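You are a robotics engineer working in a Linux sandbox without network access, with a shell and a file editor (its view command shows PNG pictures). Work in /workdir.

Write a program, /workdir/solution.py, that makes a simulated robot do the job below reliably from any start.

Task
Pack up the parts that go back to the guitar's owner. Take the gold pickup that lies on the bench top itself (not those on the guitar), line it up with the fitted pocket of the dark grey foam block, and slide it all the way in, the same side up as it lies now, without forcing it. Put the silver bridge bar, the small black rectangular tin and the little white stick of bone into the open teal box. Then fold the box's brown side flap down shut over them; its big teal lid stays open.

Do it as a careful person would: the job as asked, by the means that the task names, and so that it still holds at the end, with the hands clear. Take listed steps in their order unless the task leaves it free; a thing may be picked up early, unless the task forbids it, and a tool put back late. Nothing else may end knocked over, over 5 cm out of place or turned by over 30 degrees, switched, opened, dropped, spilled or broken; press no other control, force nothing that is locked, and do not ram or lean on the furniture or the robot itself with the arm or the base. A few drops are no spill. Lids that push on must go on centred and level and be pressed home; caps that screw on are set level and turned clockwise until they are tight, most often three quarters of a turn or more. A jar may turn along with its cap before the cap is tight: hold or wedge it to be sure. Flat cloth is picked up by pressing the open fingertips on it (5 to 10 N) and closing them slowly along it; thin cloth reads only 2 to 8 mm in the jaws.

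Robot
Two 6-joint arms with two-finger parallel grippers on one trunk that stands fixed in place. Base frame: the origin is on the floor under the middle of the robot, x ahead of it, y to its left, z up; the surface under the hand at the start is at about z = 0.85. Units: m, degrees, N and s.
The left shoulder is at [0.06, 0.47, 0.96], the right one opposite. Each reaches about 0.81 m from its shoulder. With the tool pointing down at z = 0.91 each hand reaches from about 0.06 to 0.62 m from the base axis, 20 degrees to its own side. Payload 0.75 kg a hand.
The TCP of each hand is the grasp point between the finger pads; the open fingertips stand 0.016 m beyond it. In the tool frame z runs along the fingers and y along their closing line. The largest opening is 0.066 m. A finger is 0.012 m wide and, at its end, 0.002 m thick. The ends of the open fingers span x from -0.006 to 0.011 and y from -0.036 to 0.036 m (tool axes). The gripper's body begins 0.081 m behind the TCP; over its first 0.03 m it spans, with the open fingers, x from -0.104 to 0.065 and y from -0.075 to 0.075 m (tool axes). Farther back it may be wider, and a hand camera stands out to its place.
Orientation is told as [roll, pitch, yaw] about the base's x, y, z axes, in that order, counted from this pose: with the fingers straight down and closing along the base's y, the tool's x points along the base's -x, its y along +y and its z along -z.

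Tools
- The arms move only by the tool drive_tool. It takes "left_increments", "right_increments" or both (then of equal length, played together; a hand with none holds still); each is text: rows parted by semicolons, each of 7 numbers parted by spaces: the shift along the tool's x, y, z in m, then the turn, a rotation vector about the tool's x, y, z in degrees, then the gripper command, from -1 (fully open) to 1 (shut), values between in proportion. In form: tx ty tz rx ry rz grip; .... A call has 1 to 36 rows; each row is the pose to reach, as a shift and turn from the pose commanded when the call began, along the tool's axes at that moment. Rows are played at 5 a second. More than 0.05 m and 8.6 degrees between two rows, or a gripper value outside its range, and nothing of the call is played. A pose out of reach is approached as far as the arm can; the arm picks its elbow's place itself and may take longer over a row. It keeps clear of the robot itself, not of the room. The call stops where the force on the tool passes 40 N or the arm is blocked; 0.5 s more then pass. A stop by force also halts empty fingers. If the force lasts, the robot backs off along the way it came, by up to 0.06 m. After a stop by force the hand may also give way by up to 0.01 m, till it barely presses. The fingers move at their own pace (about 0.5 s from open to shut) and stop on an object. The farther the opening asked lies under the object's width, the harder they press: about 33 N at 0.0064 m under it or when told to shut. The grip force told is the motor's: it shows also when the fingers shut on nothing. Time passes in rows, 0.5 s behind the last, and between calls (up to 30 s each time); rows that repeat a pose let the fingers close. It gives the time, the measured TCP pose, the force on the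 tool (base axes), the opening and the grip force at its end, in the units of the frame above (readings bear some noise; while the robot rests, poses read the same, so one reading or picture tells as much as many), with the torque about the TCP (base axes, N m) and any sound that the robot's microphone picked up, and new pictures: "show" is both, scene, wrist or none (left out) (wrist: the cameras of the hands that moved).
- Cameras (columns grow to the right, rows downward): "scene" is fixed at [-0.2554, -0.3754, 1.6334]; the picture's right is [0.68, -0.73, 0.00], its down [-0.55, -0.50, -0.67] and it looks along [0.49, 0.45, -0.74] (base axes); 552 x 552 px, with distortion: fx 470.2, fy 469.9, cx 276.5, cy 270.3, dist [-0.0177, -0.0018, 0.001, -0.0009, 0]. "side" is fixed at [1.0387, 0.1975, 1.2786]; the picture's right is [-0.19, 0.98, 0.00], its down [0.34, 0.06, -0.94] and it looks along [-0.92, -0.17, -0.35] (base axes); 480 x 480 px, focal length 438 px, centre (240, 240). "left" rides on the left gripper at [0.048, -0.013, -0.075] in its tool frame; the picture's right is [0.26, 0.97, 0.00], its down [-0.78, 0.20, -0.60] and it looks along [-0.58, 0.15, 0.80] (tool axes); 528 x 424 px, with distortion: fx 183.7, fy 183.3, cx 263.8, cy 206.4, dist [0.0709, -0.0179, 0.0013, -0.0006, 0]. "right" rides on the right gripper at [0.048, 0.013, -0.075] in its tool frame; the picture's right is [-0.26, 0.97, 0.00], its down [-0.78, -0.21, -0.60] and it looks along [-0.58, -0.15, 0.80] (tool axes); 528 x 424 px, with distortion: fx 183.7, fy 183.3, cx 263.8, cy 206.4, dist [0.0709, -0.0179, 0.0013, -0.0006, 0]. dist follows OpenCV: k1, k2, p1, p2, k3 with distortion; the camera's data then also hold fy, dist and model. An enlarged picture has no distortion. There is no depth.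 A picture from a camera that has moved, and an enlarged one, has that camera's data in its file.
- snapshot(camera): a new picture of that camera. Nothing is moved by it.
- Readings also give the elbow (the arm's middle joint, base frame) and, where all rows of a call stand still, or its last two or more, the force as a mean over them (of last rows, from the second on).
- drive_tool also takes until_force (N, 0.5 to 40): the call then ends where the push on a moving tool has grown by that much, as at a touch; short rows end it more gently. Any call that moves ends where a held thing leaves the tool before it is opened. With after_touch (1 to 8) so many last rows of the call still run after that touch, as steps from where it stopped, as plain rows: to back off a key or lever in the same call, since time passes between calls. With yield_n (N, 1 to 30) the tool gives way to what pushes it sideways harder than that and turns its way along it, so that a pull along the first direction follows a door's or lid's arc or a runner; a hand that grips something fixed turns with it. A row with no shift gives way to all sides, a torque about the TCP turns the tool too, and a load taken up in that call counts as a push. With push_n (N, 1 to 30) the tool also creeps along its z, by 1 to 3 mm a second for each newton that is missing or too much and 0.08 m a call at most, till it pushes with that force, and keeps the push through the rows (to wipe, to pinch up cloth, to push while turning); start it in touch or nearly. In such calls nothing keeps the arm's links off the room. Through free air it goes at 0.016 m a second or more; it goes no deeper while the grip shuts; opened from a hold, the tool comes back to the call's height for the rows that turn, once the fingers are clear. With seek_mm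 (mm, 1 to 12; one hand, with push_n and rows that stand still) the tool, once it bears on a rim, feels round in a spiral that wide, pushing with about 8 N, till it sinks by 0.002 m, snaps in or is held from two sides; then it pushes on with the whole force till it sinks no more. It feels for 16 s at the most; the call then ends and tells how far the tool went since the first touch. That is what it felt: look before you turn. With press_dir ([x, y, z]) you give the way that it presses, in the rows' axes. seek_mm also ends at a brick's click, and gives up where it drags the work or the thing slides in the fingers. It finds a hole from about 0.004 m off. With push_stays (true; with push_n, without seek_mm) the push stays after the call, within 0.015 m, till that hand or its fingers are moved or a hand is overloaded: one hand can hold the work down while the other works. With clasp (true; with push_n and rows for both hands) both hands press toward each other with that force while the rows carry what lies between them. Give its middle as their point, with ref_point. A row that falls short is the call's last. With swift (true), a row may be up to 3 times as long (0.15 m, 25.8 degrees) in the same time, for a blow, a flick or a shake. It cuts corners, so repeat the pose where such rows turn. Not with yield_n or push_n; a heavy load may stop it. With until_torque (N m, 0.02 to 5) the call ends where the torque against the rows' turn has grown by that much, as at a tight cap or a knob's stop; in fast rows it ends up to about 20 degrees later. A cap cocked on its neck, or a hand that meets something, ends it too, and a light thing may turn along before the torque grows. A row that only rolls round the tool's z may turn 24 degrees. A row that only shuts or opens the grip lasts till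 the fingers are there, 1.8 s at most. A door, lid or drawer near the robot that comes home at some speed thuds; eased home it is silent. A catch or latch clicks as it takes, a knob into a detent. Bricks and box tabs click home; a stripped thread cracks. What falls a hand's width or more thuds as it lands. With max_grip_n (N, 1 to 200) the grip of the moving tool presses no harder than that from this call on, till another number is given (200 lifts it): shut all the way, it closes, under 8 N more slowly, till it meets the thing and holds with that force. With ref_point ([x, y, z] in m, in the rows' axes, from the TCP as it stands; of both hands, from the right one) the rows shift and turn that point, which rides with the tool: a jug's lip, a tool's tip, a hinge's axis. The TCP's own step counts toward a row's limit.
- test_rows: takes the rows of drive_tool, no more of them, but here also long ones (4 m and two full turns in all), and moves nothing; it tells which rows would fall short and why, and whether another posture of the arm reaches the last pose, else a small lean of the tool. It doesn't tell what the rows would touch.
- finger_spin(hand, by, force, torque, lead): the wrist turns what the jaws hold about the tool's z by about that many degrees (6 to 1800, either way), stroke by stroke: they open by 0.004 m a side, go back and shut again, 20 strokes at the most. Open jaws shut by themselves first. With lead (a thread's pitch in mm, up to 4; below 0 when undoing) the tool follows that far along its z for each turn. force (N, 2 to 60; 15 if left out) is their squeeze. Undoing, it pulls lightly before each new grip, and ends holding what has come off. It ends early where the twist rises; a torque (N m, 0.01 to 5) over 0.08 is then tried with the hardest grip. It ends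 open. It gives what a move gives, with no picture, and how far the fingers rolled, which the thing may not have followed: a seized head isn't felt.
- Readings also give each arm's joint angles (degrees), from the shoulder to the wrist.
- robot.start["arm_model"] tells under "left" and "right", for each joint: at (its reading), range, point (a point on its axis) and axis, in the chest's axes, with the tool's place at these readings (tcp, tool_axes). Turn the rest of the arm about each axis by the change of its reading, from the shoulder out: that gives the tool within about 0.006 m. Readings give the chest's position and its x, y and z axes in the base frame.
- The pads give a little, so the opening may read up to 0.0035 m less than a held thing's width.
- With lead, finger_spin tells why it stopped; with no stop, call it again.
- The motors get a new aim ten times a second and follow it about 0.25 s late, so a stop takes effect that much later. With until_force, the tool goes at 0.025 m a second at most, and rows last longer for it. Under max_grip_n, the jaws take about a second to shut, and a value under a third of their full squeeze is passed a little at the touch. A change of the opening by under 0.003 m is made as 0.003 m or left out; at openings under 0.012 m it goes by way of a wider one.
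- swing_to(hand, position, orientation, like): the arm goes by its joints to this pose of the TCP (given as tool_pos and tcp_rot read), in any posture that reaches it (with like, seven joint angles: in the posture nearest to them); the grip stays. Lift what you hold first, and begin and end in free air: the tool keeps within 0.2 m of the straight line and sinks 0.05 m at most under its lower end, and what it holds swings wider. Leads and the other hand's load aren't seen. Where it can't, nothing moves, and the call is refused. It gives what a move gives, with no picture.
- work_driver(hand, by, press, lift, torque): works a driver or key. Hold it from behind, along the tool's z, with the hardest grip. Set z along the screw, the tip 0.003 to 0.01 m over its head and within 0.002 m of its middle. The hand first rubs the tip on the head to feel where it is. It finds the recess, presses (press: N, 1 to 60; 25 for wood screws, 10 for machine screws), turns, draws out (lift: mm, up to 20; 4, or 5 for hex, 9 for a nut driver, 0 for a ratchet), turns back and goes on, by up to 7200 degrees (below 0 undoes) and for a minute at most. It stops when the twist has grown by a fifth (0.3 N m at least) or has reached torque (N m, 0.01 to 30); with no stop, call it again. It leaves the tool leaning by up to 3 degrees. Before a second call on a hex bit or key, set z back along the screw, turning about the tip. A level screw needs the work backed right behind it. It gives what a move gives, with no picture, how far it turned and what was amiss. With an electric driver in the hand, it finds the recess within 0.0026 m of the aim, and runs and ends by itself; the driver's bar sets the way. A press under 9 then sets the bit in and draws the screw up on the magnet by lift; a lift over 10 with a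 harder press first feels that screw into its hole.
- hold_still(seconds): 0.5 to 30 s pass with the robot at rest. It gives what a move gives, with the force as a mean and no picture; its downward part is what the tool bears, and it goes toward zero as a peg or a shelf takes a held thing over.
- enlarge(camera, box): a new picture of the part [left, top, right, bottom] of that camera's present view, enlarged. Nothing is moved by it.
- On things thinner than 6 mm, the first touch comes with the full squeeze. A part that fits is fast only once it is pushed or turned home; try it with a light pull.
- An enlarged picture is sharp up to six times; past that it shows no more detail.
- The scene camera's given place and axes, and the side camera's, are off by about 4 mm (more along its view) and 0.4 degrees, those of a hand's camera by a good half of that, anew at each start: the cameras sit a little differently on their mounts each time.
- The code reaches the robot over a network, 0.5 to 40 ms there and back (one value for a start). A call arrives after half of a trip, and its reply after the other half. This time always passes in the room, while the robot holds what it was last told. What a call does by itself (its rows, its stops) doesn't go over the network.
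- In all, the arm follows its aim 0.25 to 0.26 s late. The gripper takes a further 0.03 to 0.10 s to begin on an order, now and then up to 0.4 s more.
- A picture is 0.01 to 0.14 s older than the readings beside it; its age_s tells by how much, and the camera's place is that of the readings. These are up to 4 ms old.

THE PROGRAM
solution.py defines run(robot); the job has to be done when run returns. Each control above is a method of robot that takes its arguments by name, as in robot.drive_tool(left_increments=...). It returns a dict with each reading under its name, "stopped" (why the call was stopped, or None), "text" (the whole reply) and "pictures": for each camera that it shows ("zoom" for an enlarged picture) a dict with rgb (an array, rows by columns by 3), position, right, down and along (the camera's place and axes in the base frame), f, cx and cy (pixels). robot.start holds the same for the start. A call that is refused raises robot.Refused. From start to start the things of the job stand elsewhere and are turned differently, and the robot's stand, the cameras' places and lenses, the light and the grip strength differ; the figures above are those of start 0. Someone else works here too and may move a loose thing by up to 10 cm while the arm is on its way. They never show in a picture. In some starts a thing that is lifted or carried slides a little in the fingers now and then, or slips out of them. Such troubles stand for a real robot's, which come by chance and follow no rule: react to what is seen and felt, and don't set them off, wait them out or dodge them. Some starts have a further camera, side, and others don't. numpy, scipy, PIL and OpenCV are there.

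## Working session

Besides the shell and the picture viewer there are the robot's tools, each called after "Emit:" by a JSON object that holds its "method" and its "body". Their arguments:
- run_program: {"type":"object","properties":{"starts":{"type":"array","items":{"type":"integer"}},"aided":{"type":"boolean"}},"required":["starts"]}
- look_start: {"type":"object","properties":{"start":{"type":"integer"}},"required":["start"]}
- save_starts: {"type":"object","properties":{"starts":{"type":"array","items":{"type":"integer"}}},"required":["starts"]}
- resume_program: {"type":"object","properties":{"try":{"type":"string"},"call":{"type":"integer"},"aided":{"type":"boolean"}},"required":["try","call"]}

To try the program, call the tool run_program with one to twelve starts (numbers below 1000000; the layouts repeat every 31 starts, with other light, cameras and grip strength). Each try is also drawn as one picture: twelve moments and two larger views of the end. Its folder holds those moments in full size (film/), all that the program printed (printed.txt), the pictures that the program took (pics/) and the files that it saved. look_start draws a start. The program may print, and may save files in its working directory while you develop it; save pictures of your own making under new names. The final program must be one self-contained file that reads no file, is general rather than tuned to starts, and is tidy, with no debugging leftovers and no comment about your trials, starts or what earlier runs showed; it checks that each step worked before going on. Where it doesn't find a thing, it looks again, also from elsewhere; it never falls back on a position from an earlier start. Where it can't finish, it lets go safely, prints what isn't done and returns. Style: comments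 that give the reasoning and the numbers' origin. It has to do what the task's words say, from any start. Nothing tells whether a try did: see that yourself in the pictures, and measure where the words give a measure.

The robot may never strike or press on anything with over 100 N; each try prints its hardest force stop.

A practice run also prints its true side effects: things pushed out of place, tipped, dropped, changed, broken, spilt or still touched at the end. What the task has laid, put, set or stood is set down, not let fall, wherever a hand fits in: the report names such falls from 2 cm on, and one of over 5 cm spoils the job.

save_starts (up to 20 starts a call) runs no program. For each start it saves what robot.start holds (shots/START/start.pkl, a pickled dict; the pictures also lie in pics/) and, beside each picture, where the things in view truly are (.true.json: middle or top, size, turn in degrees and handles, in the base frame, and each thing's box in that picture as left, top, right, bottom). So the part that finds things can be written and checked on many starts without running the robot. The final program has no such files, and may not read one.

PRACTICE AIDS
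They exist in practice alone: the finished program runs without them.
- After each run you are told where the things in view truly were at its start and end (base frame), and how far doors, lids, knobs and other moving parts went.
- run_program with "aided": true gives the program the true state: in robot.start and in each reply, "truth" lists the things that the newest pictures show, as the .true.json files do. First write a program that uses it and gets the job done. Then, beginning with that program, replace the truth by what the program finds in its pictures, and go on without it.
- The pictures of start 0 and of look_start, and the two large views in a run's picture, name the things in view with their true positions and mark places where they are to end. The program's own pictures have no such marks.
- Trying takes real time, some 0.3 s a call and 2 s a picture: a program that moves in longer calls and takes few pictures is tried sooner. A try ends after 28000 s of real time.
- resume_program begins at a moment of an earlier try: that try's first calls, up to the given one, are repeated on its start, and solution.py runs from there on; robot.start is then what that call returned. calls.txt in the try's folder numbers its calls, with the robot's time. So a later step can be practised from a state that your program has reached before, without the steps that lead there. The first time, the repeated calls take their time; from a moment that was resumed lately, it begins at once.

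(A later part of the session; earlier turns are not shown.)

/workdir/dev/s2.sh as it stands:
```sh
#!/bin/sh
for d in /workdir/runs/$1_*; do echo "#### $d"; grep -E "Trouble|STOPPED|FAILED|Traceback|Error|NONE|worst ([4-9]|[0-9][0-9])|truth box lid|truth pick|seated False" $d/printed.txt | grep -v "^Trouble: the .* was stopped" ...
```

Emit:
{"method": "run_program", "body": {"starts": [3138,3145,3147,3148,3149,3150,3151,3152,3153,3154,3156,3157], "aided": true}}

```text
start 3138: the program ran to its end; ended at 327 s after 181 calls; force stops 0; side effects: none; picture: runs/056_start3138/film.png
truly, at the start (base frame, m): new neck pickup middle [0.405, 0.253, 0.865], turned 32.0 degrees; foam tray pocket top [0.41, 0.122, 0.854], turned 156.0 degrees; nickel guitar bridge middle [0.423, -0.329, 0.857], turned 44.0 degrees; pickup box top [0.413, -0.083, 0.853], turned 64.0 degrees; pick tin middle [0.44, -0.212, 0.854], turned -13.0 degrees; bone nut blank middle [0.506, -0.445, 0.854], turned 14.0 degrees; box flap middle [0.377, -0.157, 0.932], turned to 126.0 degrees (shut 0.0, open 170.0); box lid middle [0.321, -0.037, 0.974], turned to 118.2 degrees (shut 0.0, open 175.0); foam tray middle [0.41, 0.118, 0.862], turned 156.0 degrees; pickup box middle [0.413, -0.083, 0.878], turned 64.0 degrees; pick tin lid middle [0.44, -0.213, 0.86], turned to -0.0 degrees (shut 0.0, open 120.0); gold control knob middle [0.548, 0.122, 0.857], turned -90.0 degrees; gold control knob middle [0.552, -0.115, 0.857], turned -90.0 degrees; gold control knob middle [0.57, 0.16, 0.857], turned -90.0 degrees; guitar pick middle [0.546, -0.3, 0.851], turned -80.0 degrees; gold control knob middle [0.585, 0.23, 0.857], turned -90.0 degrees
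truly, at the end (base frame, m): new neck pickup middle [0.406, 0.131, 0.869], turned 157.0 degrees; foam tray pocket top [0.406, 0.13, 0.854], turned 157.0 degrees; nickel guitar bridge middle [0.429, -0.059, 0.86], turned -26.0 degrees; pickup box top [0.414, -0.081, 0.853], turned 64.0 degrees; pick tin middle [0.425, -0.102, 0.857], turned -120.0 degrees; bone nut blank middle [0.389, -0.085, 0.857], turned 66.0 degrees; box flap middle [0.4, -0.112, 0.907], turned to -0.0 degrees (shut 0.0, open 170.0); felt oil dauber middle [0.56, 0.38, 0.877], turned -55.0 degrees; felt polishing block middle [0.575, 0.465, 0.864], turned -114.0 degrees; soldering block middle [0.57, -0.535, 0.859], turned -90.0 degrees; guitar pick middle [0.546, -0.371, 0.851], turned 40.0 degrees; oil pad tin middle [0.58, 0.56, 0.856], turned -90.0 degrees; guitar pick middle [0.546, -0.3, 0.851], turned -80.0 degrees
truly, parts that move: box flap turns from 0 (shut) to 170 (open) degrees: 126 at the start, -0 to 126 on the way, -0 at the end; box lid turns from 0 (shut) to 175 (open) degrees: 118.2 at the start, 118.2 to 118.3 on the way, 118.3 at the end; pick tin lid turns from 0 (shut) to 120 (open) degrees: -0 at the start, -0 to 0.3 on the way, -0 at the end; neck tone pot shaft turns from 0 (shut) to 300 (open) degrees: 95 at the start, 95 to 95 on the way, 95 at the end; vibrato arm turns from 0 (shut) to 130 (open) degrees: 0 at the start, 0 to 0 on the way, 0 at the end

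start 3145: the program ran to its end; ended at 351 s after 206 calls; force stops 0; side effects: none; picture: runs/056_start3145/film.png
truly, at the start (base frame, m): new neck pickup middle [0.458, 0.344, 0.865], turned -103.0 degrees; foam tray pocket top [0.44, 0.121, 0.854], turned 30.0 degrees; nickel guitar bridge middle [0.369, -0.258, 0.857], turned 25.0 degrees; pickup box top [0.348, -0.051, 0.853], turned 11.0 degrees; pick tin middle [0.481, -0.165, 0.854], turned -2.0 degrees; bone nut blank middle [0.433, -0.349, 0.854], turned 162.0 degrees; box flap middle [0.267, -0.067, 0.932], turned to 126.0 degrees (shut 0.0, open 170.0); box lid middle [0.329, 0.05, 0.974], turned to 118.2 degrees (shut 0.0, open 175.0); pickup box middle [0.348, -0.051, 0.878], turned 11.0 degrees; foam tray middle [0.437, 0.124, 0.862], turned 30.0 degrees; pick tin lid middle [0.481, -0.166, 0.86], turned to -0.0 degrees (shut 0.0, open 120.0); guitar pick middle [0.546, -0.25, 0.851], turned -80.0 degrees; gold control knob middle [0.548, 0.172, 0.857], turned -90.0 degrees; gold control knob middle [0.552, -0.065, 0.857], turned -90.0 degrees; guitar pick middle [0.546, -0.321, 0.851], turned 40.0 degrees; gold control knob middle [0.57, 0.21, 0.857], turned -90.0 degrees
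truly, at the end (base frame, m): new neck pickup middle [0.442, 0.129, 0.869], turned 31.0 degrees; foam tray pocket top [0.442, 0.128, 0.854], turned 31.0 degrees; nickel guitar bridge middle [0.346, -0.016, 0.86], turned 10.0 degrees; pickup box top [0.349, -0.053, 0.853], turned 10.0 degrees; pick tin middle [0.368, -0.058, 0.857], turned -79.0 degrees; bone nut blank middle [0.321, -0.069, 0.857], turned 101.0 degrees; box flap middle [0.315, -0.06, 0.907], turned to -0.0 degrees (shut 0.0, open 170.0); felt oil dauber middle [0.56, 0.43, 0.877], turned -55.0 degrees; soldering block middle [0.57, -0.485, 0.859], turned -90.0 degrees; felt polishing block middle [0.575, 0.515, 0.864], turned -114.0 degrees; guitar pick middle [0.546, -0.321, 0.851], turned 40.0 degrees; oil pad tin middle [0.58, 0.61, 0.856], turned -90.0 degrees
truly, parts that move: box flap turns from 0 (shut) to 170 (open) degrees: 126 at the start, -0 to 126.1 on the way, -0 at the end; box lid turns from 0 (shut) to 175 (open) degrees: 118.2 at the start, 118.2 to 118.4 on the way, 118.4 at the end; pick tin lid turns from 0 (shut) to 120 (open) degrees: -0 at the start, -0 to -0 on the way, -0 at the end; neck tone pot shaft turns from 0 (shut) to 300 (open) degrees: 95 at the start, 95 to 95 on the way, 95 at the end; vibrato arm turns from 0 (shut) to 130 (open) degrees: 0 at the start, 0 to 0 on the way, 0 at the end

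start 3147: the program ran to its end; ended at 354 s after 194 calls; force stops 0; side effects: none; picture: runs/056_start3147/film.png
truly, at the start (base frame, m): new neck pickup middle [0.297, 0.397, 0.865], turned -24.0 degrees; foam tray pocket top [0.296, 0.155, 0.854], turned -138.0 degrees; nickel guitar bridge middle [0.298, -0.349, 0.857], turned 147.0 degrees; pickup box top [0.384, -0.073, 0.853], turned -75.0 degrees; pick tin middle [0.416, -0.213, 0.854], turned -173.0 degrees; bone nut blank middle [0.462, -0.4, 0.854], turned 101.0 degrees; box flap middle [0.361, 0.006, 0.932], turned to 126.0 degrees (shut 0.0, open 170.0); pick tin lid middle [0.416, -0.212, 0.86], turned to -0.0 degrees (shut 0.0, open 120.0); foam tray middle [0.299, 0.153, 0.862], turned -138.0 degrees; box lid middle [0.482, -0.046, 0.974], turned to 118.2 degrees (shut 0.0, open 175.0); guitar pick middle [0.496, -0.321, 0.851], turned 40.0 degrees; guitar pick middle [0.496, -0.25, 0.851], turned -80.0 degrees; pickup box middle [0.384, -0.073, 0.878], turned -75.0 degrees; alcohol pad dish middle [0.615, -0.29, 0.858], turned -90.0 degrees; guitar pick middle [0.592, -0.38, 0.853], turned 110.0 degrees; gold control knob middle [0.498, 0.172, 0.857], turned -90.0 degrees
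truly, at the end (base frame, m): new neck pickup middle [0.287, 0.156, 0.869], turned -138.0 degrees; foam tray pocket top [0.288, 0.155, 0.854], turned -138.0 degrees; nickel guitar bridge middle [0.42, -0.07, 0.86], turned 104.0 degrees; pickup box top [0.385, -0.072, 0.853], turned -75.0 degrees; pick tin middle [0.38, -0.092, 0.857], turned 15.0 degrees; bone nut blank middle [0.365, -0.048, 0.857], turned -164.0 degrees; box flap middle [0.375, -0.039, 0.907], turned to -0.0 degrees (shut 0.0, open 170.0); felt oil dauber middle [0.51, 0.43, 0.877], turned -55.0 degrees; felt polishing block middle [0.525, 0.515, 0.864], turned -114.0 degrees; soldering block middle [0.52, -0.485, 0.859], turned -90.0 degrees; oil pad tin middle [0.53, 0.61, 0.856], turned -90.0 degrees; guitar pick middle [0.496, -0.321, 0.851], turned 40.0 degrees; foam tray middle [0.291, 0.153, 0.862], turned -138.0 degrees; brass wool tip cleaner middle [0.55, -0.67, 0.863], turned -90.0 degrees; gold control knob middle [0.535, 0.28, 0.857], turned -90.0 degrees; guitar pick middle [0.496, -0.25, 0.851], turned -80.0 degrees
truly, parts that move: box flap turns from 0 (shut) to 170 (open) degrees: 126 at the start, -0 to 126.1 on the way, -0 at the end; pick tin lid turns from 0 (shut) to 120 (open) degrees: -0 at the start, -0 to -0 on the way, -0 at the end; box lid turns from 0 (shut) to 175 (open) degrees: 118.2 at the start, 118.2 to 118.5 on the way, 118.5 at the end; neck tone pot shaft turns from 0 (shut) to 300 (open) degrees: 95 at the start, 95 to 95 on the way, 95 at the end; meter key slides from 0 (shut) to 2 (open) mm: -0 at the start, -0 to -0 on the way, -0 at the end; vibrato arm turns from 0 (shut) to 130 (open) degrees: 0 at the start, 0 to 0 on the way, 0 at the end

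start 3148: the program ran to its end; ended at 347 s after 196 calls; force stops 0; side effects: none; picture: runs/056_start3148/film.png
truly, at the start (base frame, m): new neck pickup middle [0.455, 0.395, 0.865], turned -90.0 degrees; foam tray pocket top [0.427, 0.187, 0.854], turned 50.0 degrees; nickel guitar bridge middle [0.412, -0.152, 0.857], turned -66.0 degrees; pickup box top [0.467, -0.02, 0.853], turned -90.0 degrees; pick tin middle [0.481, -0.193, 0.854], turned -44.0 degrees; bone nut blank middle [0.415, -0.26, 0.854], turned -1.0 degrees; box flap middle [0.466, 0.063, 0.932], turned to 126.0 degrees (shut 0.0, open 170.0); pick tin lid middle [0.481, -0.194, 0.86], turned to -0.0 degrees (shut 0.0, open 120.0); foam tray middle [0.424, 0.188, 0.862], turned 50.0 degrees; pickup box middle [0.467, -0.02, 0.878], turned -90.0 degrees; box lid middle [0.569, -0.02, 0.974], turned to 118.2 degrees (shut 0.0, open 175.0); guitar pick middle [0.546, -0.2, 0.851], turned -80.0 degrees; guitar pick middle [0.546, -0.271, 0.851], turned 40.0 degrees; gold control knob middle [0.552, -0.015, 0.857], turned -90.0 degrees; gold control knob middle [0.548, 0.222, 0.857], turned -90.0 degrees; gold control knob middle [0.57, 0.26, 0.857], turned -90.0 degrees
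truly, at the end (base frame, m): new neck pickup middle [0.418, 0.186, 0.869], turned -130.0 degrees; foam tray pocket top [0.419, 0.187, 0.854], turned 50.0 degrees; nickel guitar bridge middle [0.462, 0.008, 0.86], turned 1.0 degrees; pickup box top [0.467, -0.021, 0.853], turned -90.0 degrees; pick tin middle [0.494, -0.037, 0.857], turned -91.0 degrees; bone nut blank middle [0.455, -0.033, 0.857], turned -90.0 degrees; box flap middle [0.466, 0.013, 0.907], turned to -0.0 degrees (shut 0.0, open 170.0); felt oil dauber middle [0.56, 0.48, 0.877], turned -55.0 degrees; soldering block middle [0.57, -0.435, 0.859], turned -90.0 degrees; felt polishing block middle [0.575, 0.565, 0.864], turned -114.0 degrees; foam tray middle [0.415, 0.188, 0.862], turned 50.0 degrees; brass wool tip cleaner middle [0.6, -0.62, 0.863], turned -90.0 degrees; guitar pick middle [0.546, -0.271, 0.851], turned 40.0 degrees; oil pad tin middle [0.58, 0.66, 0.856], turned -90.0 degrees
truly, parts that move: box flap turns from 0 (shut) to 170 (open) degrees: 126 at the start, -0 to 126.1 on the way, -0 at the end; pick tin lid turns from 0 (shut) to 120 (open) degrees: -0 at the start, -0 to -0 on the way, -0 at the end; box lid turns from 0 (shut) to 175 (open) degrees: 118.2 at the start, 118.2 to 118.4 on the way, 118.4 at the end; neck tone pot shaft turns from 0 (shut) to 300 (open) degrees: 95 at the start, 95 to 95 on the way, 95 at the end; vibrato arm turns from 0 (shut) to 130 (open) degrees: 0 at the start, 0 to 0 on the way, 0 at the end

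start 3149: the program ran to its end; ended at 333 s after 192 calls; force stops 5, the hardest at 40 N; side effects: none; picture: runs/056_start3149/film.png
truly, at the start (base frame, m): new neck pickup middle [0.429, 0.387, 0.865], turned -121.0 degrees; foam tray pocket top [0.334, 0.166, 0.854], turned -79.0 degrees; nickel guitar bridge middle [0.26, -0.102, 0.857], turned 92.0 degrees; pickup box top [0.385, -0.066, 0.853], turned -97.0 degrees; pick tin middle [0.446, -0.281, 0.854], turned -116.0 degrees; bone nut blank middle [0.409, -0.385, 0.854], turned 114.0 degrees; box flap middle [0.395, 0.016, 0.932], turned to 126.0 degrees (shut 0.0, open 170.0); box lid middle [0.487, -0.079, 0.974], turned to 118.2 degrees (shut 0.0, open 175.0); pick tin lid middle [0.445, -0.281, 0.86], turned to -0.0 degrees (shut 0.0, open 120.0); foam tray middle [0.337, 0.168, 0.862], turned -79.0 degrees; guitar pick middle [0.496, -0.25, 0.851], turned -80.0 degrees; pickup box middle [0.385, -0.066, 0.878], turned -97.0 degrees; guitar pick middle [0.496, -0.321, 0.851], turned 40.0 degrees; gold control knob middle [0.502, -0.065, 0.857], turned -90.0 degrees; gold control knob middle [0.498, 0.172, 0.857], turned -90.0 degrees; alcohol pad dish middle [0.615, -0.29, 0.858], turned -90.0 degrees
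truly, at the end (base frame, m): new neck pickup middle [0.339, 0.174, 0.869], turned -78.0 degrees; foam tray pocket top [0.338, 0.173, 0.854], turned -79.0 degrees; nickel guitar bridge middle [0.387, -0.041, 0.86], turned 172.0 degrees; pickup box top [0.388, -0.07, 0.853], turned -97.0 degrees; pick tin middle [0.408, -0.084, 0.857], turned -96.0 degrees; bone nut blank middle [0.366, -0.078, 0.857], turned 82.0 degrees; box flap middle [0.391, -0.036, 0.907], turned to -0.0 degrees (shut 0.0, open 170.0); felt oil dauber middle [0.51, 0.43, 0.877], turned -55.0 degrees; soldering block middle [0.52, -0.485, 0.859], turned -90.0 degrees; felt polishing block middle [0.525, 0.515, 0.864], turned -114.0 degrees; oil pad tin middle [0.53, 0.61, 0.856], turned -90.0 degrees; guitar pick middle [0.496, -0.321, 0.851], turned 40.0 degrees; foam tray middle [0.342, 0.175, 0.862], turned -79.0 degrees; brass wool tip cleaner middle [0.55, -0.67, 0.863], turned -90.0 degrees; guitar pick middle [0.496, -0.25, 0.851], turned -80.0 degrees; gold guitar bridge middle [0.505, 0.745, 0.857], turned -76.0 degrees
truly, parts that move: box flap turns from 0 (shut) to 170 (open) degrees: 126 at the start, -0 to 126.1 on the way, -0 at the end; box lid turns from 0 (shut) to 175 (open) degrees: 118.2 at the start, 118.2 to 118.7 on the way, 118.7 at the end; pick tin lid turns from 0 (shut) to 120 (open) degrees: -0 at the start, -0 to -0 on the way, -0 at the end; meter key slides from 0 (shut) to 2 (open) mm: -0 at the start, -0 to -0 on the way, -0 at the end; vibrato arm turns from 0 (shut) to 130 (open) degrees: 0 at the start, 0 to 0 on the way, 0 at the end; neck tone pot shaft turns from 0 (shut) to 300 (open) degrees: 95 at the start, 95 to 95 on the way, 95 at the end

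start 3150: the program ran to its end; ended at 418 s after 218 calls; force stops 0; side effects: none; picture: runs/056_start3150/film.png
truly, at the start (base frame, m): new neck pickup middle [0.412, 0.344, 0.865], turned -13.0 degrees; foam tray pocket top [0.402, 0.202, 0.854], turned -87.0 degrees; nickel guitar bridge middle [0.274, -0.201, 0.857], turned 9.0 degrees; pickup box top [0.321, 0.012, 0.853], turned -163.0 degrees; pick tin middle [0.419, -0.233, 0.854], turned -110.0 degrees; bone nut blank middle [0.358, -0.331, 0.854], turned 55.0 degrees; box flap middle [0.4, 0.037, 0.932], turned to 126.0 degrees (shut 0.0, open 170.0); box lid middle [0.352, -0.086, 0.974], turned to 118.2 degrees (shut 0.0, open 175.0); pickup box middle [0.321, 0.012, 0.878], turned -163.0 degrees; pick tin lid middle [0.418, -0.233, 0.86], turned to -0.0 degrees (shut 0.0, open 120.0); foam tray middle [0.406, 0.203, 0.862], turned -87.0 degrees; guitar pick middle [0.496, -0.2, 0.851], turned -80.0 degrees; guitar pick middle [0.496, -0.271, 0.851], turned 40.0 degrees; gold control knob middle [0.502, -0.015, 0.857], turned -90.0 degrees; gold control knob middle [0.498, 0.222, 0.857], turned -90.0 degrees; gold control knob middle [0.52, 0.26, 0.857], turned -90.0 degrees
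truly, at the end (base frame, m): new neck pickup middle [0.395, 0.208, 0.869], turned -87.0 degrees; foam tray pocket top [0.394, 0.208, 0.854], turned -87.0 degrees; nickel guitar bridge middle [0.348, 0.023, 0.86], turned 108.0 degrees; pickup box top [0.32, 0.01, 0.853], turned -162.0 degrees; pick tin middle [0.316, -0.013, 0.857], turned 17.0 degrees; bone nut blank middle [0.305, 0.027, 0.857], turned -163.0 degrees; box flap middle [0.353, 0.021, 0.907], turned to -0.0 degrees (shut 0.0, open 170.0); felt oil dauber middle [0.51, 0.48, 0.877], turned -55.0 degrees; felt polishing block middle [0.525, 0.565, 0.864], turned -114.0 degrees; soldering block middle [0.52, -0.435, 0.859], turned -90.0 degrees; foam tray middle [0.398, 0.21, 0.862], turned -87.0 degrees; oil pad tin middle [0.53, 0.66, 0.856], turned -90.0 degrees; gold control knob middle [0.535, 0.33, 0.857], turned -90.0 degrees; brass wool tip cleaner middle [0.55, -0.62, 0.863], turned -90.0 degrees; guitar pick middle [0.496, -0.271, 0.851], turned 40.0 degrees; gold control knob middle [0.52, 0.26, 0.857], turned -90.0 degrees
truly, parts that move: box flap turns from 0 (shut) to 170 (open) degrees: 126 at the start, -0 to 126.1 on the way, -0 at the end; box lid turns from 0 (shut) to 175 (open) degrees: 118.2 at the start, 118.2 to 118.4 on the way, 118.4 at the end; pick tin lid turns from 0 (shut) to 120 (open) degrees: -0 at the start, -0 to -0 on the way, -0 at the end; neck tone pot shaft turns from 0 (shut) to 300 (open) degrees: 95 at the start, 95 to 95 on the way, 95 at the end; bridge tone pot shaft turns from 0 (shut) to 300 (open) degrees: 205 at the start, 205 to 205 on the way, 205 at the end; vibrato arm turns from 0 (shut) to 130 (open) degrees: 0 at the start, 0 to 0 on the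 way, 0 at the end; vibrato rocker turns from -2 (shut) to 12 (open) degrees: -0 at the start, -0 to -0 on the way, -0 at the end

start 3151: the program ran to its end; ended at 476 s after 251 calls; force stops 0; side effects: none; picture: runs/056_start3151/film.png
truly, at the start (base frame, m): new neck pickup middle [0.41, 0.394, 0.865], turned 157.0 degrees; foam tray pocket top [0.301, 0.063, 0.854], turned -173.0 degrees; nickel guitar bridge middle [0.289, -0.317, 0.857], turned 178.0 degrees; pickup box top [0.39, -0.123, 0.853], turned 105.0 degrees; pick tin middle [0.448, -0.309, 0.854], turned -167.0 degrees; bone nut blank middle [0.392, -0.361, 0.854], turned 118.0 degrees; box flap middle [0.412, -0.203, 0.932], turned to 126.0 degrees (shut 0.0, open 170.0); pick tin lid middle [0.448, -0.308, 0.86], turned to -0.0 degrees (shut 0.0, open 120.0); box lid middle [0.291, -0.15, 0.974], turned to 118.2 degrees (shut 0.0, open 175.0); gold guitar bridge middle [0.505, 0.695, 0.857], turned -76.0 degrees; guitar pick middle [0.496, -0.371, 0.851], turned 40.0 degrees; guitar pick middle [0.496, -0.3, 0.851], turned -80.0 degrees; oil pad tin middle [0.53, 0.56, 0.856], turned -90.0 degrees; felt polishing block middle [0.525, 0.465, 0.864], turned -114.0 degrees; mixing cup middle [0.51, 0.79, 0.867], turned -90.0 degrees; pickup box middle [0.39, -0.123, 0.878], turned 105.0 degrees
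truly, at the end (base frame, m): new neck pickup middle [0.306, 0.07, 0.869], turned -173.0 degrees; foam tray pocket top [0.307, 0.07, 0.854], turned -173.0 degrees; nickel guitar bridge middle [0.415, -0.122, 0.86], turned 105.0 degrees; pickup box top [0.392, -0.121, 0.853], turned 105.0 degrees; pick tin middle [0.378, -0.147, 0.857], turned -166.0 degrees; bone nut blank middle [0.367, -0.109, 0.857], turned -165.0 degrees; box flap middle [0.401, -0.154, 0.907], turned to -0.0 degrees (shut 0.0, open 170.0); soldering block middle [0.52, -0.535, 0.859], turned -90.0 degrees; felt oil dauber middle [0.51, 0.38, 0.877], turned -55.0 degrees; felt polishing block middle [0.525, 0.465, 0.864], turned -114.0 degrees; box lid middle [0.292, -0.148, 0.974], turned to 118.4 degrees (shut 0.0, open 175.0); guitar pick middle [0.496, -0.371, 0.851], turned 40.0 degrees; oil pad tin middle [0.53, 0.56, 0.856], turned -90.0 degrees; guitar pick middle [0.496, -0.3, 0.851], turned -80.0 degrees; gold guitar bridge middle [0.505, 0.695, 0.857], turned -76.0 degrees; guitar pick middle [0.592, -0.429, 0.853], turned 110.0 degrees
truly, parts that move: box flap turns from 0 (shut) to 170 (open) degrees: 126 at the start, -0 to 126.1 on the way, -0 at the end; pick tin lid turns from 0 (shut) to 120 (open) degrees: -0 at the start, -0 to 0.4 on the way, -0 at the end; box lid turns from 0 (shut) to 175 (open) degrees: 118.2 at the start, 118.2 to 118.4 on the way, 118.4 at the end; scale key slides from 0 (shut) to 2 (open) mm: -0 at the start, -0 to -0 on the way, -0 at the end; meter key slides from 0 (shut) to 2 (open) mm: -0 at the start, -0 to -0 on the way, -0 at the end; vibrato arm turns from 0 (shut) to 130 (open) degrees: 0 at the start, 0 to 0 on the way, 0 at the end

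start 3152: the program ran to its end; ended at 349 s after 203 calls; force stops 0; side effects: none; picture: runs/056_start3152/film.png
truly, at the start (base frame, m): new neck pickup middle [0.319, 0.411, 0.865], turned 90.0 degrees; foam tray pocket top [0.369, 0.184, 0.854], turned 147.0 degrees; nickel guitar bridge middle [0.355, -0.065, 0.857], turned -125.0 degrees; pickup box top [0.467, -0.02, 0.853], turned -90.0 degrees; pick tin middle [0.449, -0.316, 0.854], turned 23.0 degrees; bone nut blank middle [0.392, -0.23, 0.854], turned 108.0 degrees; box flap middle [0.466, 0.063, 0.932], turned to 126.0 degrees (shut 0.0, open 170.0); foam tray middle [0.368, 0.18, 0.862], turned 147.0 degrees; pickup box middle [0.467, -0.02, 0.878], turned -90.0 degrees; pick tin lid middle [0.449, -0.317, 0.86], turned to -0.0 degrees (shut 0.0, open 120.0); box lid middle [0.569, -0.02, 0.974], turned to 118.2 degrees (shut 0.0, open 175.0); guitar pick middle [0.546, -0.2, 0.851], turned -80.0 degrees; guitar pick middle [0.546, -0.271, 0.851], turned 40.0 degrees; gold control knob middle [0.552, -0.015, 0.857], turned -90.0 degrees; gold control knob middle [0.548, 0.222, 0.857], turned -90.0 degrees; gold control knob middle [0.57, 0.26, 0.857], turned -90.0 degrees
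truly, at the end (base frame, m): new neck pickup middle [0.368, 0.194, 0.869], turned 147.0 degrees; foam tray pocket top [0.368, 0.193, 0.854], turned 147.0 degrees; nickel guitar bridge middle [0.464, 0.008, 0.86], turned 1.0 degrees; pickup box top [0.468, -0.021, 0.853], turned -90.0 degrees; pick tin middle [0.496, -0.036, 0.857], turned 90.0 degrees; bone nut blank middle [0.456, -0.032, 0.857], turned 92.0 degrees; box flap middle [0.467, 0.014, 0.907], turned to -0.0 degrees (shut 0.0, open 170.0); felt oil dauber middle [0.56, 0.48, 0.877], turned -55.0 degrees; soldering block middle [0.57, -0.435, 0.859], turned -90.0 degrees; foam tray middle [0.367, 0.189, 0.862], turned 147.0 degrees; felt polishing block middle [0.575, 0.565, 0.864], turned -114.0 degrees; brass wool tip cleaner middle [0.6, -0.62, 0.863], turned -90.0 degrees; oil pad tin middle [0.58, 0.66, 0.856], turned -90.0 degrees
truly, parts that move: box flap turns from 0 (shut) to 170 (open) degrees: 126 at the start, -0 to 126.1 on the way, -0 at the end; pick tin lid turns from 0 (shut) to 120 (open) degrees: -0 at the start, -0 to 0.2 on the way, -0 at the end; box lid turns from 0 (shut) to 175 (open) degrees: 118.2 at the start, 118.2 to 118.4 on the way, 118.4 at the end; bridge tone pot shaft turns from 0 (shut) to 300 (open) degrees: 205 at the start, 205 to 205 on the way, 205 at the end; vibrato arm turns from 0 (shut) to 130 (open) degrees: 0 at the start, 0 to 0 on the way, 0 at the end; neck tone pot shaft turns from 0 (shut) to 300 (open) degrees: 95 at the start, 95 to 95 on the way, 95 at the end

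start 3153: the program ran to its end; ended at 373 s after 221 calls; force stops 0; side effects: none; picture: runs/056_start3153/film.png
truly, at the start (base frame, m): new neck pickup middle [0.348, 0.414, 0.865], turned -114.0 degrees; foam tray pocket top [0.337, 0.206, 0.854], turned -30.0 degrees; nickel guitar bridge middle [0.277, -0.128, 0.857], turned -102.0 degrees; pickup box top [0.406, 0.039, 0.853], turned -93.0 degrees; pick tin middle [0.473, -0.268, 0.854], turned 13.0 degrees; bone nut blank middle [0.362, -0.261, 0.854], turned -154.0 degrees; box flap middle [0.41, 0.122, 0.932], turned to 126.0 degrees (shut 0.0, open 170.0); foam tray middle [0.338, 0.21, 0.862], turned -30.0 degrees; pickup box middle [0.406, 0.039, 0.878], turned -93.0 degrees; box lid middle [0.508, 0.034, 0.974], turned to 118.2 degrees (shut 0.0, open 175.0); gold control knob middle [0.548, 0.222, 0.857], turned -90.0 degrees; pick tin lid middle [0.473, -0.269, 0.86], turned to -0.0 degrees (shut 0.0, open 120.0); gold control knob middle [0.57, 0.26, 0.857], turned -90.0 degrees; gold control knob middle [0.552, -0.015, 0.857], turned -90.0 degrees; guitar pick middle [0.546, -0.2, 0.851], turned -80.0 degrees; gold control knob middle [0.585, 0.33, 0.857], turned -90.0 degrees
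truly, at the end (base frame, m): new neck pickup middle [0.334, 0.215, 0.869], turned -30.0 degrees; foam tray pocket top [0.333, 0.215, 0.854], turned -30.0 degrees; nickel guitar bridge middle [0.403, 0.059, 0.86], turned -2.0 degrees; pickup box top [0.407, 0.038, 0.853], turned -93.0 degrees; pick tin middle [0.433, 0.015, 0.857], turned 88.0 degrees; bone nut blank middle [0.393, 0.017, 0.857], turned -91.0 degrees; box flap middle [0.408, 0.072, 0.907], turned to -0.0 degrees (shut 0.0, open 170.0); foam tray middle [0.334, 0.219, 0.862], turned -30.0 degrees; felt oil dauber middle [0.56, 0.48, 0.877], turned -55.0 degrees; soldering block middle [0.57, -0.435, 0.859], turned -90.0 degrees; felt polishing block middle [0.575, 0.565, 0.864], turned -114.0 degrees; brass wool tip cleaner middle [0.6, -0.62, 0.863], turned -90.0 degrees; oil pad tin middle [0.58, 0.66, 0.856], turned -90.0 degrees; gold control knob middle [0.585, 0.33, 0.857], turned -90.0 degrees; guitar pick middle [0.546, -0.271, 0.851], turned 40.0 degrees
truly, parts that move: box flap turns from 0 (shut) to 170 (open) degrees: 126 at the start, -0 to 126.1 on the way, -0 at the end; box lid turns from 0 (shut) to 175 (open) degrees: 118.2 at the start, 118.2 to 118.4 on the way, 118.4 at the end; pick tin lid turns from 0 (shut) to 120 (open) degrees: -0 at the start, -0 to 0.9 on the way, -0 at the end; neck tone pot shaft turns from 0 (shut) to 300 (open) degrees: 95 at the start, 95 to 95 on the way, 95 at the end; vibrato arm turns from 0 (shut) to 130 (open) degrees: 0 at the start, 0 to 0 on the way, 0 at the end

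start 3154: the program ran to its end; ended at 328 s after 186 calls; force stops 0; side effects: none; picture: runs/056_start3154/film.png
truly, at the start (base frame, m): new neck pickup middle [0.249, 0.351, 0.865], turned -108.0 degrees; foam tray pocket top [0.334, 0.158, 0.854], turned 29.0 degrees; nickel guitar bridge middle [0.336, -0.153, 0.857], turned -97.0 degrees; pickup box top [0.351, -0.003, 0.853], turned 93.0 degrees; pick tin middle [0.433, -0.291, 0.854], turned 119.0 degrees; bone nut blank middle [0.38, -0.391, 0.854], turned -78.0 degrees; box flap middle [0.356, -0.085, 0.932], turned to 126.0 degrees (shut 0.0, open 170.0); box lid middle [0.249, -0.008, 0.974], turned to 118.2 degrees (shut 0.0, open 175.0); pickup box middle [0.351, -0.003, 0.878], turned 93.0 degrees; foam tray middle [0.331, 0.161, 0.862], turned 29.0 degrees; gold control knob middle [0.498, 0.172, 0.857], turned -90.0 degrees; pick tin lid middle [0.434, -0.291, 0.86], turned to -0.0 degrees (shut 0.0, open 120.0); gold control knob middle [0.502, -0.065, 0.857], turned -90.0 degrees; gold control knob middle [0.52, 0.21, 0.857], turned -90.0 degrees; guitar pick middle [0.496, -0.25, 0.851], turned -80.0 degrees; guitar pick middle [0.496, -0.321, 0.851], turned 40.0 degrees
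truly, at the end (base frame, m): new neck pickup middle [0.325, 0.16, 0.869], turned -151.0 degrees; foam tray pocket top [0.327, 0.16, 0.854], turned 29.0 degrees; nickel guitar bridge middle [0.354, 0.042, 0.86], turned 4.0 degrees; pickup box top [0.351, -0.001, 0.853], turned 93.0 degrees; pick tin middle [0.373, -0.006, 0.857], turned -87.0 degrees; bone nut blank middle [0.333, -0.008, 0.857], turned -87.0 degrees; box flap middle [0.353, -0.036, 0.907], turned to -0.0 degrees (shut 0.0, open 170.0); felt oil dauber middle [0.51, 0.43, 0.877], turned -55.0 degrees; felt polishing block middle [0.525, 0.515, 0.864], turned -114.0 degrees; soldering block middle [0.52, -0.485, 0.859], turned -90.0 degrees; oil pad tin middle [0.53, 0.61, 0.856], turned -90.0 degrees; guitar pick middle [0.496, -0.321, 0.851], turned 40.0 degrees; brass wool tip cleaner middle [0.55, -0.67, 0.863], turned -90.0 degrees; foam tray middle [0.324, 0.163, 0.862], turned 29.0 degrees; gold guitar bridge middle [0.505, 0.745, 0.857], turned -76.0 degrees; guitar pick middle [0.496, -0.25, 0.851], turned -80.0 degrees
truly, parts that move: box flap turns from 0 (shut) to 170 (open) degrees: 126 at the start, -0 to 126.1 on the way, -0 at the end; box lid turns from 0 (shut) to 175 (open) degrees: 118.2 at the start, 118.2 to 118.4 on the way, 118.4 at the end; pick tin lid turns from 0 (shut) to 120 (open) degrees: -0 at the start, -0 to -0 on the way, -0 at the end; neck tone pot shaft turns from 0 (shut) to 300 (open) degrees: 95 at the start, 95 to 95 on the way, 95 at the end; vibrato arm turns from 0 (shut) to 130 (open) degrees: 0 at the start, 0 to 0 on the way, 0 at the end; vibrato rocker turns from -2 (shut) to 12 (open) degrees: -0 at the start, -0 to -0 on the way, -0 at the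 end

start 3156: the program ran to its end; ended at 317 s after 177 calls; force stops 0; side effects: none; picture: runs/056_start3156/film.png
truly, at the start (base frame, m): new neck pickup middle [0.274, 0.238, 0.865], turned 93.0 degrees; foam tray pocket top [0.377, 0.213, 0.854], turned 166.0 degrees; nickel guitar bridge middle [0.259, -0.254, 0.857], turned -13.0 degrees; pickup box top [0.323, -0.081, 0.853], turned -51.0 degrees; pick tin middle [0.375, -0.225, 0.854], turned 84.0 degrees; bone nut blank middle [0.272, -0.384, 0.854], turned 120.0 degrees; box flap middle [0.271, -0.017, 0.932], turned to 126.0 degrees (shut 0.0, open 170.0); box lid middle [0.403, -0.016, 0.974], turned to 118.2 degrees (shut 0.0, open 175.0); pickup box middle [0.323, -0.081, 0.878], turned -51.0 degrees; pick tin lid middle [0.376, -0.225, 0.86], turned to -0.0 degrees (shut 0.0, open 120.0); foam tray middle [0.377, 0.209, 0.862], turned 166.0 degrees; guitar pick middle [0.496, -0.3, 0.851], turned -80.0 degrees; gold control knob middle [0.498, 0.122, 0.857], turned -90.0 degrees; guitar pick middle [0.496, -0.371, 0.851], turned 40.0 degrees; gold control knob middle [0.502, -0.115, 0.857], turned -90.0 degrees; gold control knob middle [0.52, 0.16, 0.857], turned -90.0 degrees
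truly, at the end (base frame, m): new neck pickup middle [0.372, 0.222, 0.869], turned 167.0 degrees; foam tray pocket top [0.373, 0.221, 0.854], turned 167.0 degrees; nickel guitar bridge middle [0.357, -0.064, 0.86], turned -51.0 degrees; pickup box top [0.324, -0.081, 0.853], turned -50.0 degrees; pick tin middle [0.329, -0.101, 0.857], turned 39.0 degrees; bone nut blank middle [0.302, -0.074, 0.857], turned -141.0 degrees; box flap middle [0.302, -0.055, 0.907], turned to -0.0 degrees (shut 0.0, open 170.0); soldering block middle [0.52, -0.535, 0.859], turned -90.0 degrees; guitar pick middle [0.496, -0.371, 0.851], turned 40.0 degrees; felt oil dauber middle [0.51, 0.38, 0.877], turned -55.0 degrees; foam tray middle [0.373, 0.217, 0.862], turned 167.0 degrees; guitar pick middle [0.496, -0.3, 0.851], turned -80.0 degrees; guitar pick middle [0.592, -0.429, 0.853], turned 110.0 degrees
truly, parts that move: box flap turns from 0 (shut) to 170 (open) degrees: 126 at the start, -0 to 126.1 on the way, -0 at the end; box lid turns from 0 (shut) to 175 (open) degrees: 118.2 at the start, 118.2 to 118.4 on the way, 118.4 at the end; pick tin lid turns from 0 (shut) to 120 (open) degrees: -0 at the start, -0 to -0 on the way, -0 at the end; vibrato arm turns from 0 (shut) to 130 (open) degrees: 0 at the start, 0 to 0 on the way, 0 at the end

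start 3157: the program ran to its end; ended at 352 s after 186 calls; force stops 0; side effects: none; picture: runs/056_start3157/film.png
truly, at the start (base frame, m): new neck pickup middle [0.408, 0.362, 0.865], turned -57.0 degrees; foam tray pocket top [0.274, 0.154, 0.854], turned 136.0 degrees; nickel guitar bridge middle [0.295, -0.311, 0.857], turned 168.0 degrees; pickup box top [0.321, -0.127, 0.853], turned -166.0 degrees; pick tin middle [0.408, -0.271, 0.854], turned -157.0 degrees; bone nut blank middle [0.305, -0.37, 0.854], turned 63.0 degrees; box flap middle [0.401, -0.107, 0.932], turned to 126.0 degrees (shut 0.0, open 170.0); box lid middle [0.345, -0.227, 0.974], turned to 118.2 degrees (shut 0.0, open 175.0); guitar pick middle [0.496, -0.371, 0.851], turned 40.0 degrees; pick tin lid middle [0.408, -0.27, 0.86], turned to -0.0 degrees (shut 0.0, open 120.0); foam tray middle [0.272, 0.151, 0.862], turned 136.0 degrees; guitar pick middle [0.496, -0.3, 0.851], turned -80.0 degrees; pickup box middle [0.321, -0.127, 0.878], turned -166.0 degrees; guitar pick middle [0.592, -0.429, 0.853], turned 110.0 degrees; alcohol pad dish middle [0.615, -0.34, 0.858], turned -90.0 degrees; soldering block middle [0.52, -0.535, 0.859], turned -90.0 degrees
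truly, at the end (base frame, m): new neck pickup middle [0.274, 0.163, 0.869], turned -44.0 degrees; foam tray pocket top [0.273, 0.163, 0.854], turned 136.0 degrees; nickel guitar bridge middle [0.359, -0.12, 0.86], turned -78.0 degrees; pickup box top [0.321, -0.122, 0.853], turned -166.0 degrees; pick tin middle [0.316, -0.146, 0.857], turned 15.0 degrees; bone nut blank middle [0.312, -0.108, 0.857], turned 11.0 degrees; box flap middle [0.354, -0.113, 0.907], turned to -0.0 degrees (shut 0.0, open 170.0); box lid middle [0.345, -0.222, 0.974], turned to 118.5 degrees (shut 0.0, open 175.0); soldering block middle [0.52, -0.535, 0.859], turned -90.0 degrees; guitar pick middle [0.496, -0.371, 0.851], turned 40.0 degrees; felt oil dauber middle [0.51, 0.38, 0.877], turned -55.0 degrees; felt polishing block middle [0.525, 0.465, 0.864], turned -114.0 degrees; oil pad tin middle [0.53, 0.56, 0.856], turned -90.0 degrees; guitar pick middle [0.496, -0.3, 0.851], turned -80.0 degrees; gold guitar bridge middle [0.505, 0.695, 0.857], turned -76.0 degrees; foam tray middle [0.272, 0.16, 0.862], turned 136.0 degrees
truly, parts that move: box flap turns from 0 (shut) to 170 (open) degrees: 126 at the start, -0 to 126.1 on the way, -0 at the end; box lid turns from 0 (shut) to 175 (open) degrees: 118.2 at the start, 118.2 to 118.5 on the way, 118.5 at the end; pick tin lid turns from 0 (shut) to 120 (open) degrees: -0 at the start, -0 to -0 on the way, -0 at the end; neck tone pot shaft turns from 0 (shut) to 300 (open) degrees: 95 at the start, 95 to 95 on the way, 95 at the end; bridge tone pot shaft turns from 0 (shut) to 300 (open) degrees: 205 at the start, 205 to 205 on the way, 205 at the end; vibrato arm turns from 0 (shut) to 130 (open) degrees: 0 at the start, 0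 to 0 on the way, 0 at the end
```

```bash
cd /workdir && dev/s2.sh 056 120 12; for d in runs/056_*; do echo $d $(grep -E "\] flap" $d/printed.txt | awk '{print $3}' | tr '\n' ' ') $(grep UNDONE $d/printed.txt | cut -c1-20); done
```

```text
#### /workdir/runs/056_start3138
  calib [ 0.2  0.  -0.3 -0.3 -1.8  1.3 -0.5 -0.2] worst 4.1
#### /workdir/runs/056_start3145
   STOPPED stopped in row 7 (left hand): the held thing left the tool; the commanded pose is now the measured one
  [22] seated False 0.10 h -5.8 ([0.875, 0.904], 0)
  [49] t206 r spot box NONE
#### /workdir/runs/056_start3147
  calib [-0.  -0.3 -0.1  0.2  0.4  4.4  1.1 -0.6] worst 4.5
  [43] t201 r spot box NONE
#### /workdir/runs/056_start3148
  [37] t149 r spot bone NONE
  [39] t153 r spot bone NONE
  [40] t153 r spot bone NONE
  [51] t217 r spot box NONE
#### /workdir/runs/056_start3149
   STOPPED stopped in row 2 (left hand): the force on the tool passed its limit at 40 N (the readings are from after the
   STOPPED stopped in row 3 (left hand): the force on the tool passed its limit at 40 N (the readings are from after the
   STOPPED stopped in row 4 (left hand): the force on the tool passed its limit at 40 N (the readings are from after the
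   STOPPED stopped in row 4 (left hand): the force on the tool passed its limit at 40 N (the readings are from after the
   STOPPED stopped in row 4 (left hand): the force on the tool passed its limit at 40 N (the readings are from after the
#### /workdir/runs/056_start3150
  [42] t180 r spot bridge NONE
Trouble: the bridge is not where it was.
  [43] t184 r spot bridge NONE
  [44] t188 r spot bridge NONE
  [45] t192 r spot bridge NONE
  [46] t201 r spot bridge NONE
#### /workdir/runs/056_start3151
   STOPPED stopped in row 7 (left hand): the held thing left the tool; the commanded pose is now the measured one
  [21] seated False 0.20 h -4.5 ([0.85, 0.879], 0)
   STOPPED stopped in row 5 (right hand): the held thing left the tool; the commanded pose is now the measured one
  [48] t216 r spot bridge NONE
  [49] t221 r spot bridge NONE
  [50] sweep right bridge NONE
  [52] t242 r spot bridge NONE
  [54] t252 r spot bridge NONE
  [55] t257 r spot bridge NONE
  [56] t266 r spot bridge NONE
  [57] sweep right bridge NONE
  [58] sweep right bridge NONE
#### /workdir/runs/056_start3152
   STOPPED stopped in row 9 (right hand): the held thing left the tool; the commanded pose is now the measured one
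#### /workdir/runs/056_start3153
  [31] t123 r spot bridge NONE
  [33] t128 r spot bridge NONE
  [34] t128 r spot bridge NONE
  calib [-0.2  3.1 -3.4  4.   3.1 -1.9 -5.3  5.4] worst 25.0
  [36] t137 r spot bridge NONE
  [37] t137 r spot bridge NONE
  [38] t141 r spot bridge NONE
  calib [  0.  -35.3  42.4   7.6  -9.3  24.4  26.7  -0.5] worst 108.8
  [46] t171 r spot bone NONE
  [47] t171 r spot bone NONE
  [48] t173 r spot bone NONE
  [52] t189 r spot bone NONE
#### /workdir/runs/056_start3154
#### /workdir/runs/056_start3156
  [43] t179 r spot box NONE
#### /workdir/runs/056_start3157
runs/056_start3138 126.6 8.3 1.9 2.1 5.7 UNDONE [] {'pu': ([0
runs/056_start3145 126.9 3.3 3.9 4.2 UNDONE [] {'pu': ([0
runs/056_start3147 121.7 -1.5 0.6 -0.6 UNDONE [] {'pu': ([0
runs/056_start3148 124.8 126.5 1.4 0.3 None UNDONE [] {'pu': ([0
runs/056_start3149 125.6 127.2 1.0 0.7 0.8 UNDONE [] {'pu': ([0
runs/056_start3150 None 125.8 125.8 -0.9 3.4 1.4 UNDONE [] {'pu': ([0
runs/056_start3151 126.3 1.9 -3.4 4.8 UNDONE [] {'pu': ([0
runs/056_start3152 127.4 127.4 1.1 1.3 1.3 UNDONE [] {'pu': ([0
runs/056_start3153 127.5 126.3 1.5 1.8 1.6 UNDONE [] {'pu': ([0
runs/056_start3154 126.3 1.0 1.2 1.6 UNDONE [] {'pu': ([0
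runs/056_start3156 125.7 0.1 3.7 1.3 UNDONE [] {'pu': ([0
runs/056_start3157 127.0 -0.2 3.9 2.2 UNDONE [] {'pu': ([0
```

```bash
cd /workdir && grep -n -B6 -A4 STOPPED runs/056_start3149/printed.txt | cut -c1-150 | head -90
```

```text
119-== fold_flap [] t 271.8 cpu 32
120-  [58] flap 125.6 126.1 box err [-6.6  4.5  0. ] yaw -0.1
121-  [59] flap 127.2 126.1 box err [-8.7 -5.5  0. ] yaw -0.0
122-  grip 0.0
123-  [60] t298 l spot box 0.89 d[ 1.8 -0.7  2.8] err [-6.8 -6.2  2.8] yaw 0.0
124-  contact move miss [-1.5  0.8 -8.6] F [15.6, -28.5, 10.3]
125:   STOPPED stopped in row 2 (left hand): the force on the tool passed its limit at 40 N (the readings are from after the stop); the commanded pose
126-Trouble: the left arm was stopped (stopped in row 2 (left hand): the force on the tool passed its limit at 40 N (the readings are from after the s
127:   STOPPED stopped in row 3 (left hand): the force on the tool passed its limit at 40 N (the readings are from after the stop); the commanded pose
128:   STOPPED stopped in row 4 (left hand): the force on the tool passed its limit at 40 N (the readings are from after the stop); the commanded pose
129:   STOPPED stopped in row 4 (left hand): the force on the tool passed its limit at 40 N (the readings are from after the stop); the commanded pose
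130:   STOPPED stopped in row 4 (left hand): the force on the tool passed its limit at 40 N (the readings are from after the stop); the commanded pose
131-   truth moved bridge [ 0. -3.] yaw 0 [0.853, 0.867] 0
132-   truth moved box [ 1. -3.] yaw 0 None None
133-   truth moved tin [ 1. -3.] yaw 0 [0.853, 0.861] 0
134-   truth moved bone [ 1. -3.] yaw 0 [0.853, 0.861] 0
```

```bash
cd /workdir && sed -n 119,150p runs/056_start3149/printed.txt | cut -c1-220; tail -22 runs/056_start3149/calls.txt | cut -c1-200
```

```text
== fold_flap [] t 271.8 cpu 32
  [58] flap 125.6 126.1 box err [-6.6  4.5  0. ] yaw -0.1
  [59] flap 127.2 126.1 box err [-8.7 -5.5  0. ] yaw -0.0
  grip 0.0
  [60] t298 l spot box 0.89 d[ 1.8 -0.7  2.8] err [-6.8 -6.2  2.8] yaw 0.0
  contact move miss [-1.5  0.8 -8.6] F [15.6, -28.5, 10.3]
   STOPPED stopped in row 2 (left hand): the force on the tool passed its limit at 40 N (the readings are from after the stop); the commanded pose is now the measured one
Trouble: the left arm was stopped (stopped in row 2 (left hand): the force on the tool passed its limit at 40 N (the readings are from after the stop); the commanded pose is now the measured one).
   STOPPED stopped in row 3 (left hand): the force on the tool passed its limit at 40 N (the readings are from after the stop); the commanded pose is now the measured one
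   STOPPED stopped in row 4 (left hand): the force on the tool passed its limit at 40 N (the readings are from after the stop); the commanded pose is now the measured one
   STOPPED stopped in row 4 (left hand): the force on the tool passed its limit at 40 N (the readings are from after the stop); the commanded pose is now the measured one
   STOPPED stopped in row 4 (left hand): the force on the tool passed its limit at 40 N (the readings are from after the stop); the commanded pose is now the measured one
   truth moved bridge [ 0. -3.] yaw 0 [0.853, 0.867] 0
   truth moved box [ 1. -3.] yaw 0 None None
   truth moved tin [ 1. -3.] yaw 0 [0.853, 0.861] 0
   truth moved bone [ 1. -3.] yaw 0 [0.853, 0.861] 0
   truth box flap -0.0
  [61] flap 1.0 -0.0 box err [-8.4 -6.3  0. ] yaw 0.3
  [62] flap 0.7 -0.0 box err [-7.9 -5.7  0. ] yaw 0.6
SLANT -20 0.7
  [63] flap 0.8 -0.0 box err [-8. -6.  0.] yaw 0.3
SLANT 0 0.8
== park [] t 324.1 cpu 37
UNDONE [] {'pu': ([0.854, 0.884], 0), 'fz': 0.854, 'box flap': -0.0, 'box lid': 118.7, 'pick tin lid': -0.0} t 332.9
                                                                      
                                                                      
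                                                                      
                                                                      
                                                                      
                                                                      
                                                                      
                                                                      
171 298.2 s enlarge
172 300.4 s drive_tool
173 303.7 s drive_tool
174 306.9 s drive_tool
175 308.2 s drive_tool
176 310.1 s drive_tool
177 311.3 s drive_tool
178 312.3 s drive_tool
179 313.2 s drive_tool
180 314.2 s drive_tool
181 315.4 s drive_tool
182 316.5 s drive_tool
183 317.7 s drive_tool
184 319.2 s drive_tool
185 319.2 s enlarge
186 321.7 s drive_tool
187 321.7 s enlarge
188 324.1 s drive_tool
189 324.1 s enlarge
190 328.4 s drive_tool
191 331.9 s drive_tool
192 332.9 s drive_tool
```

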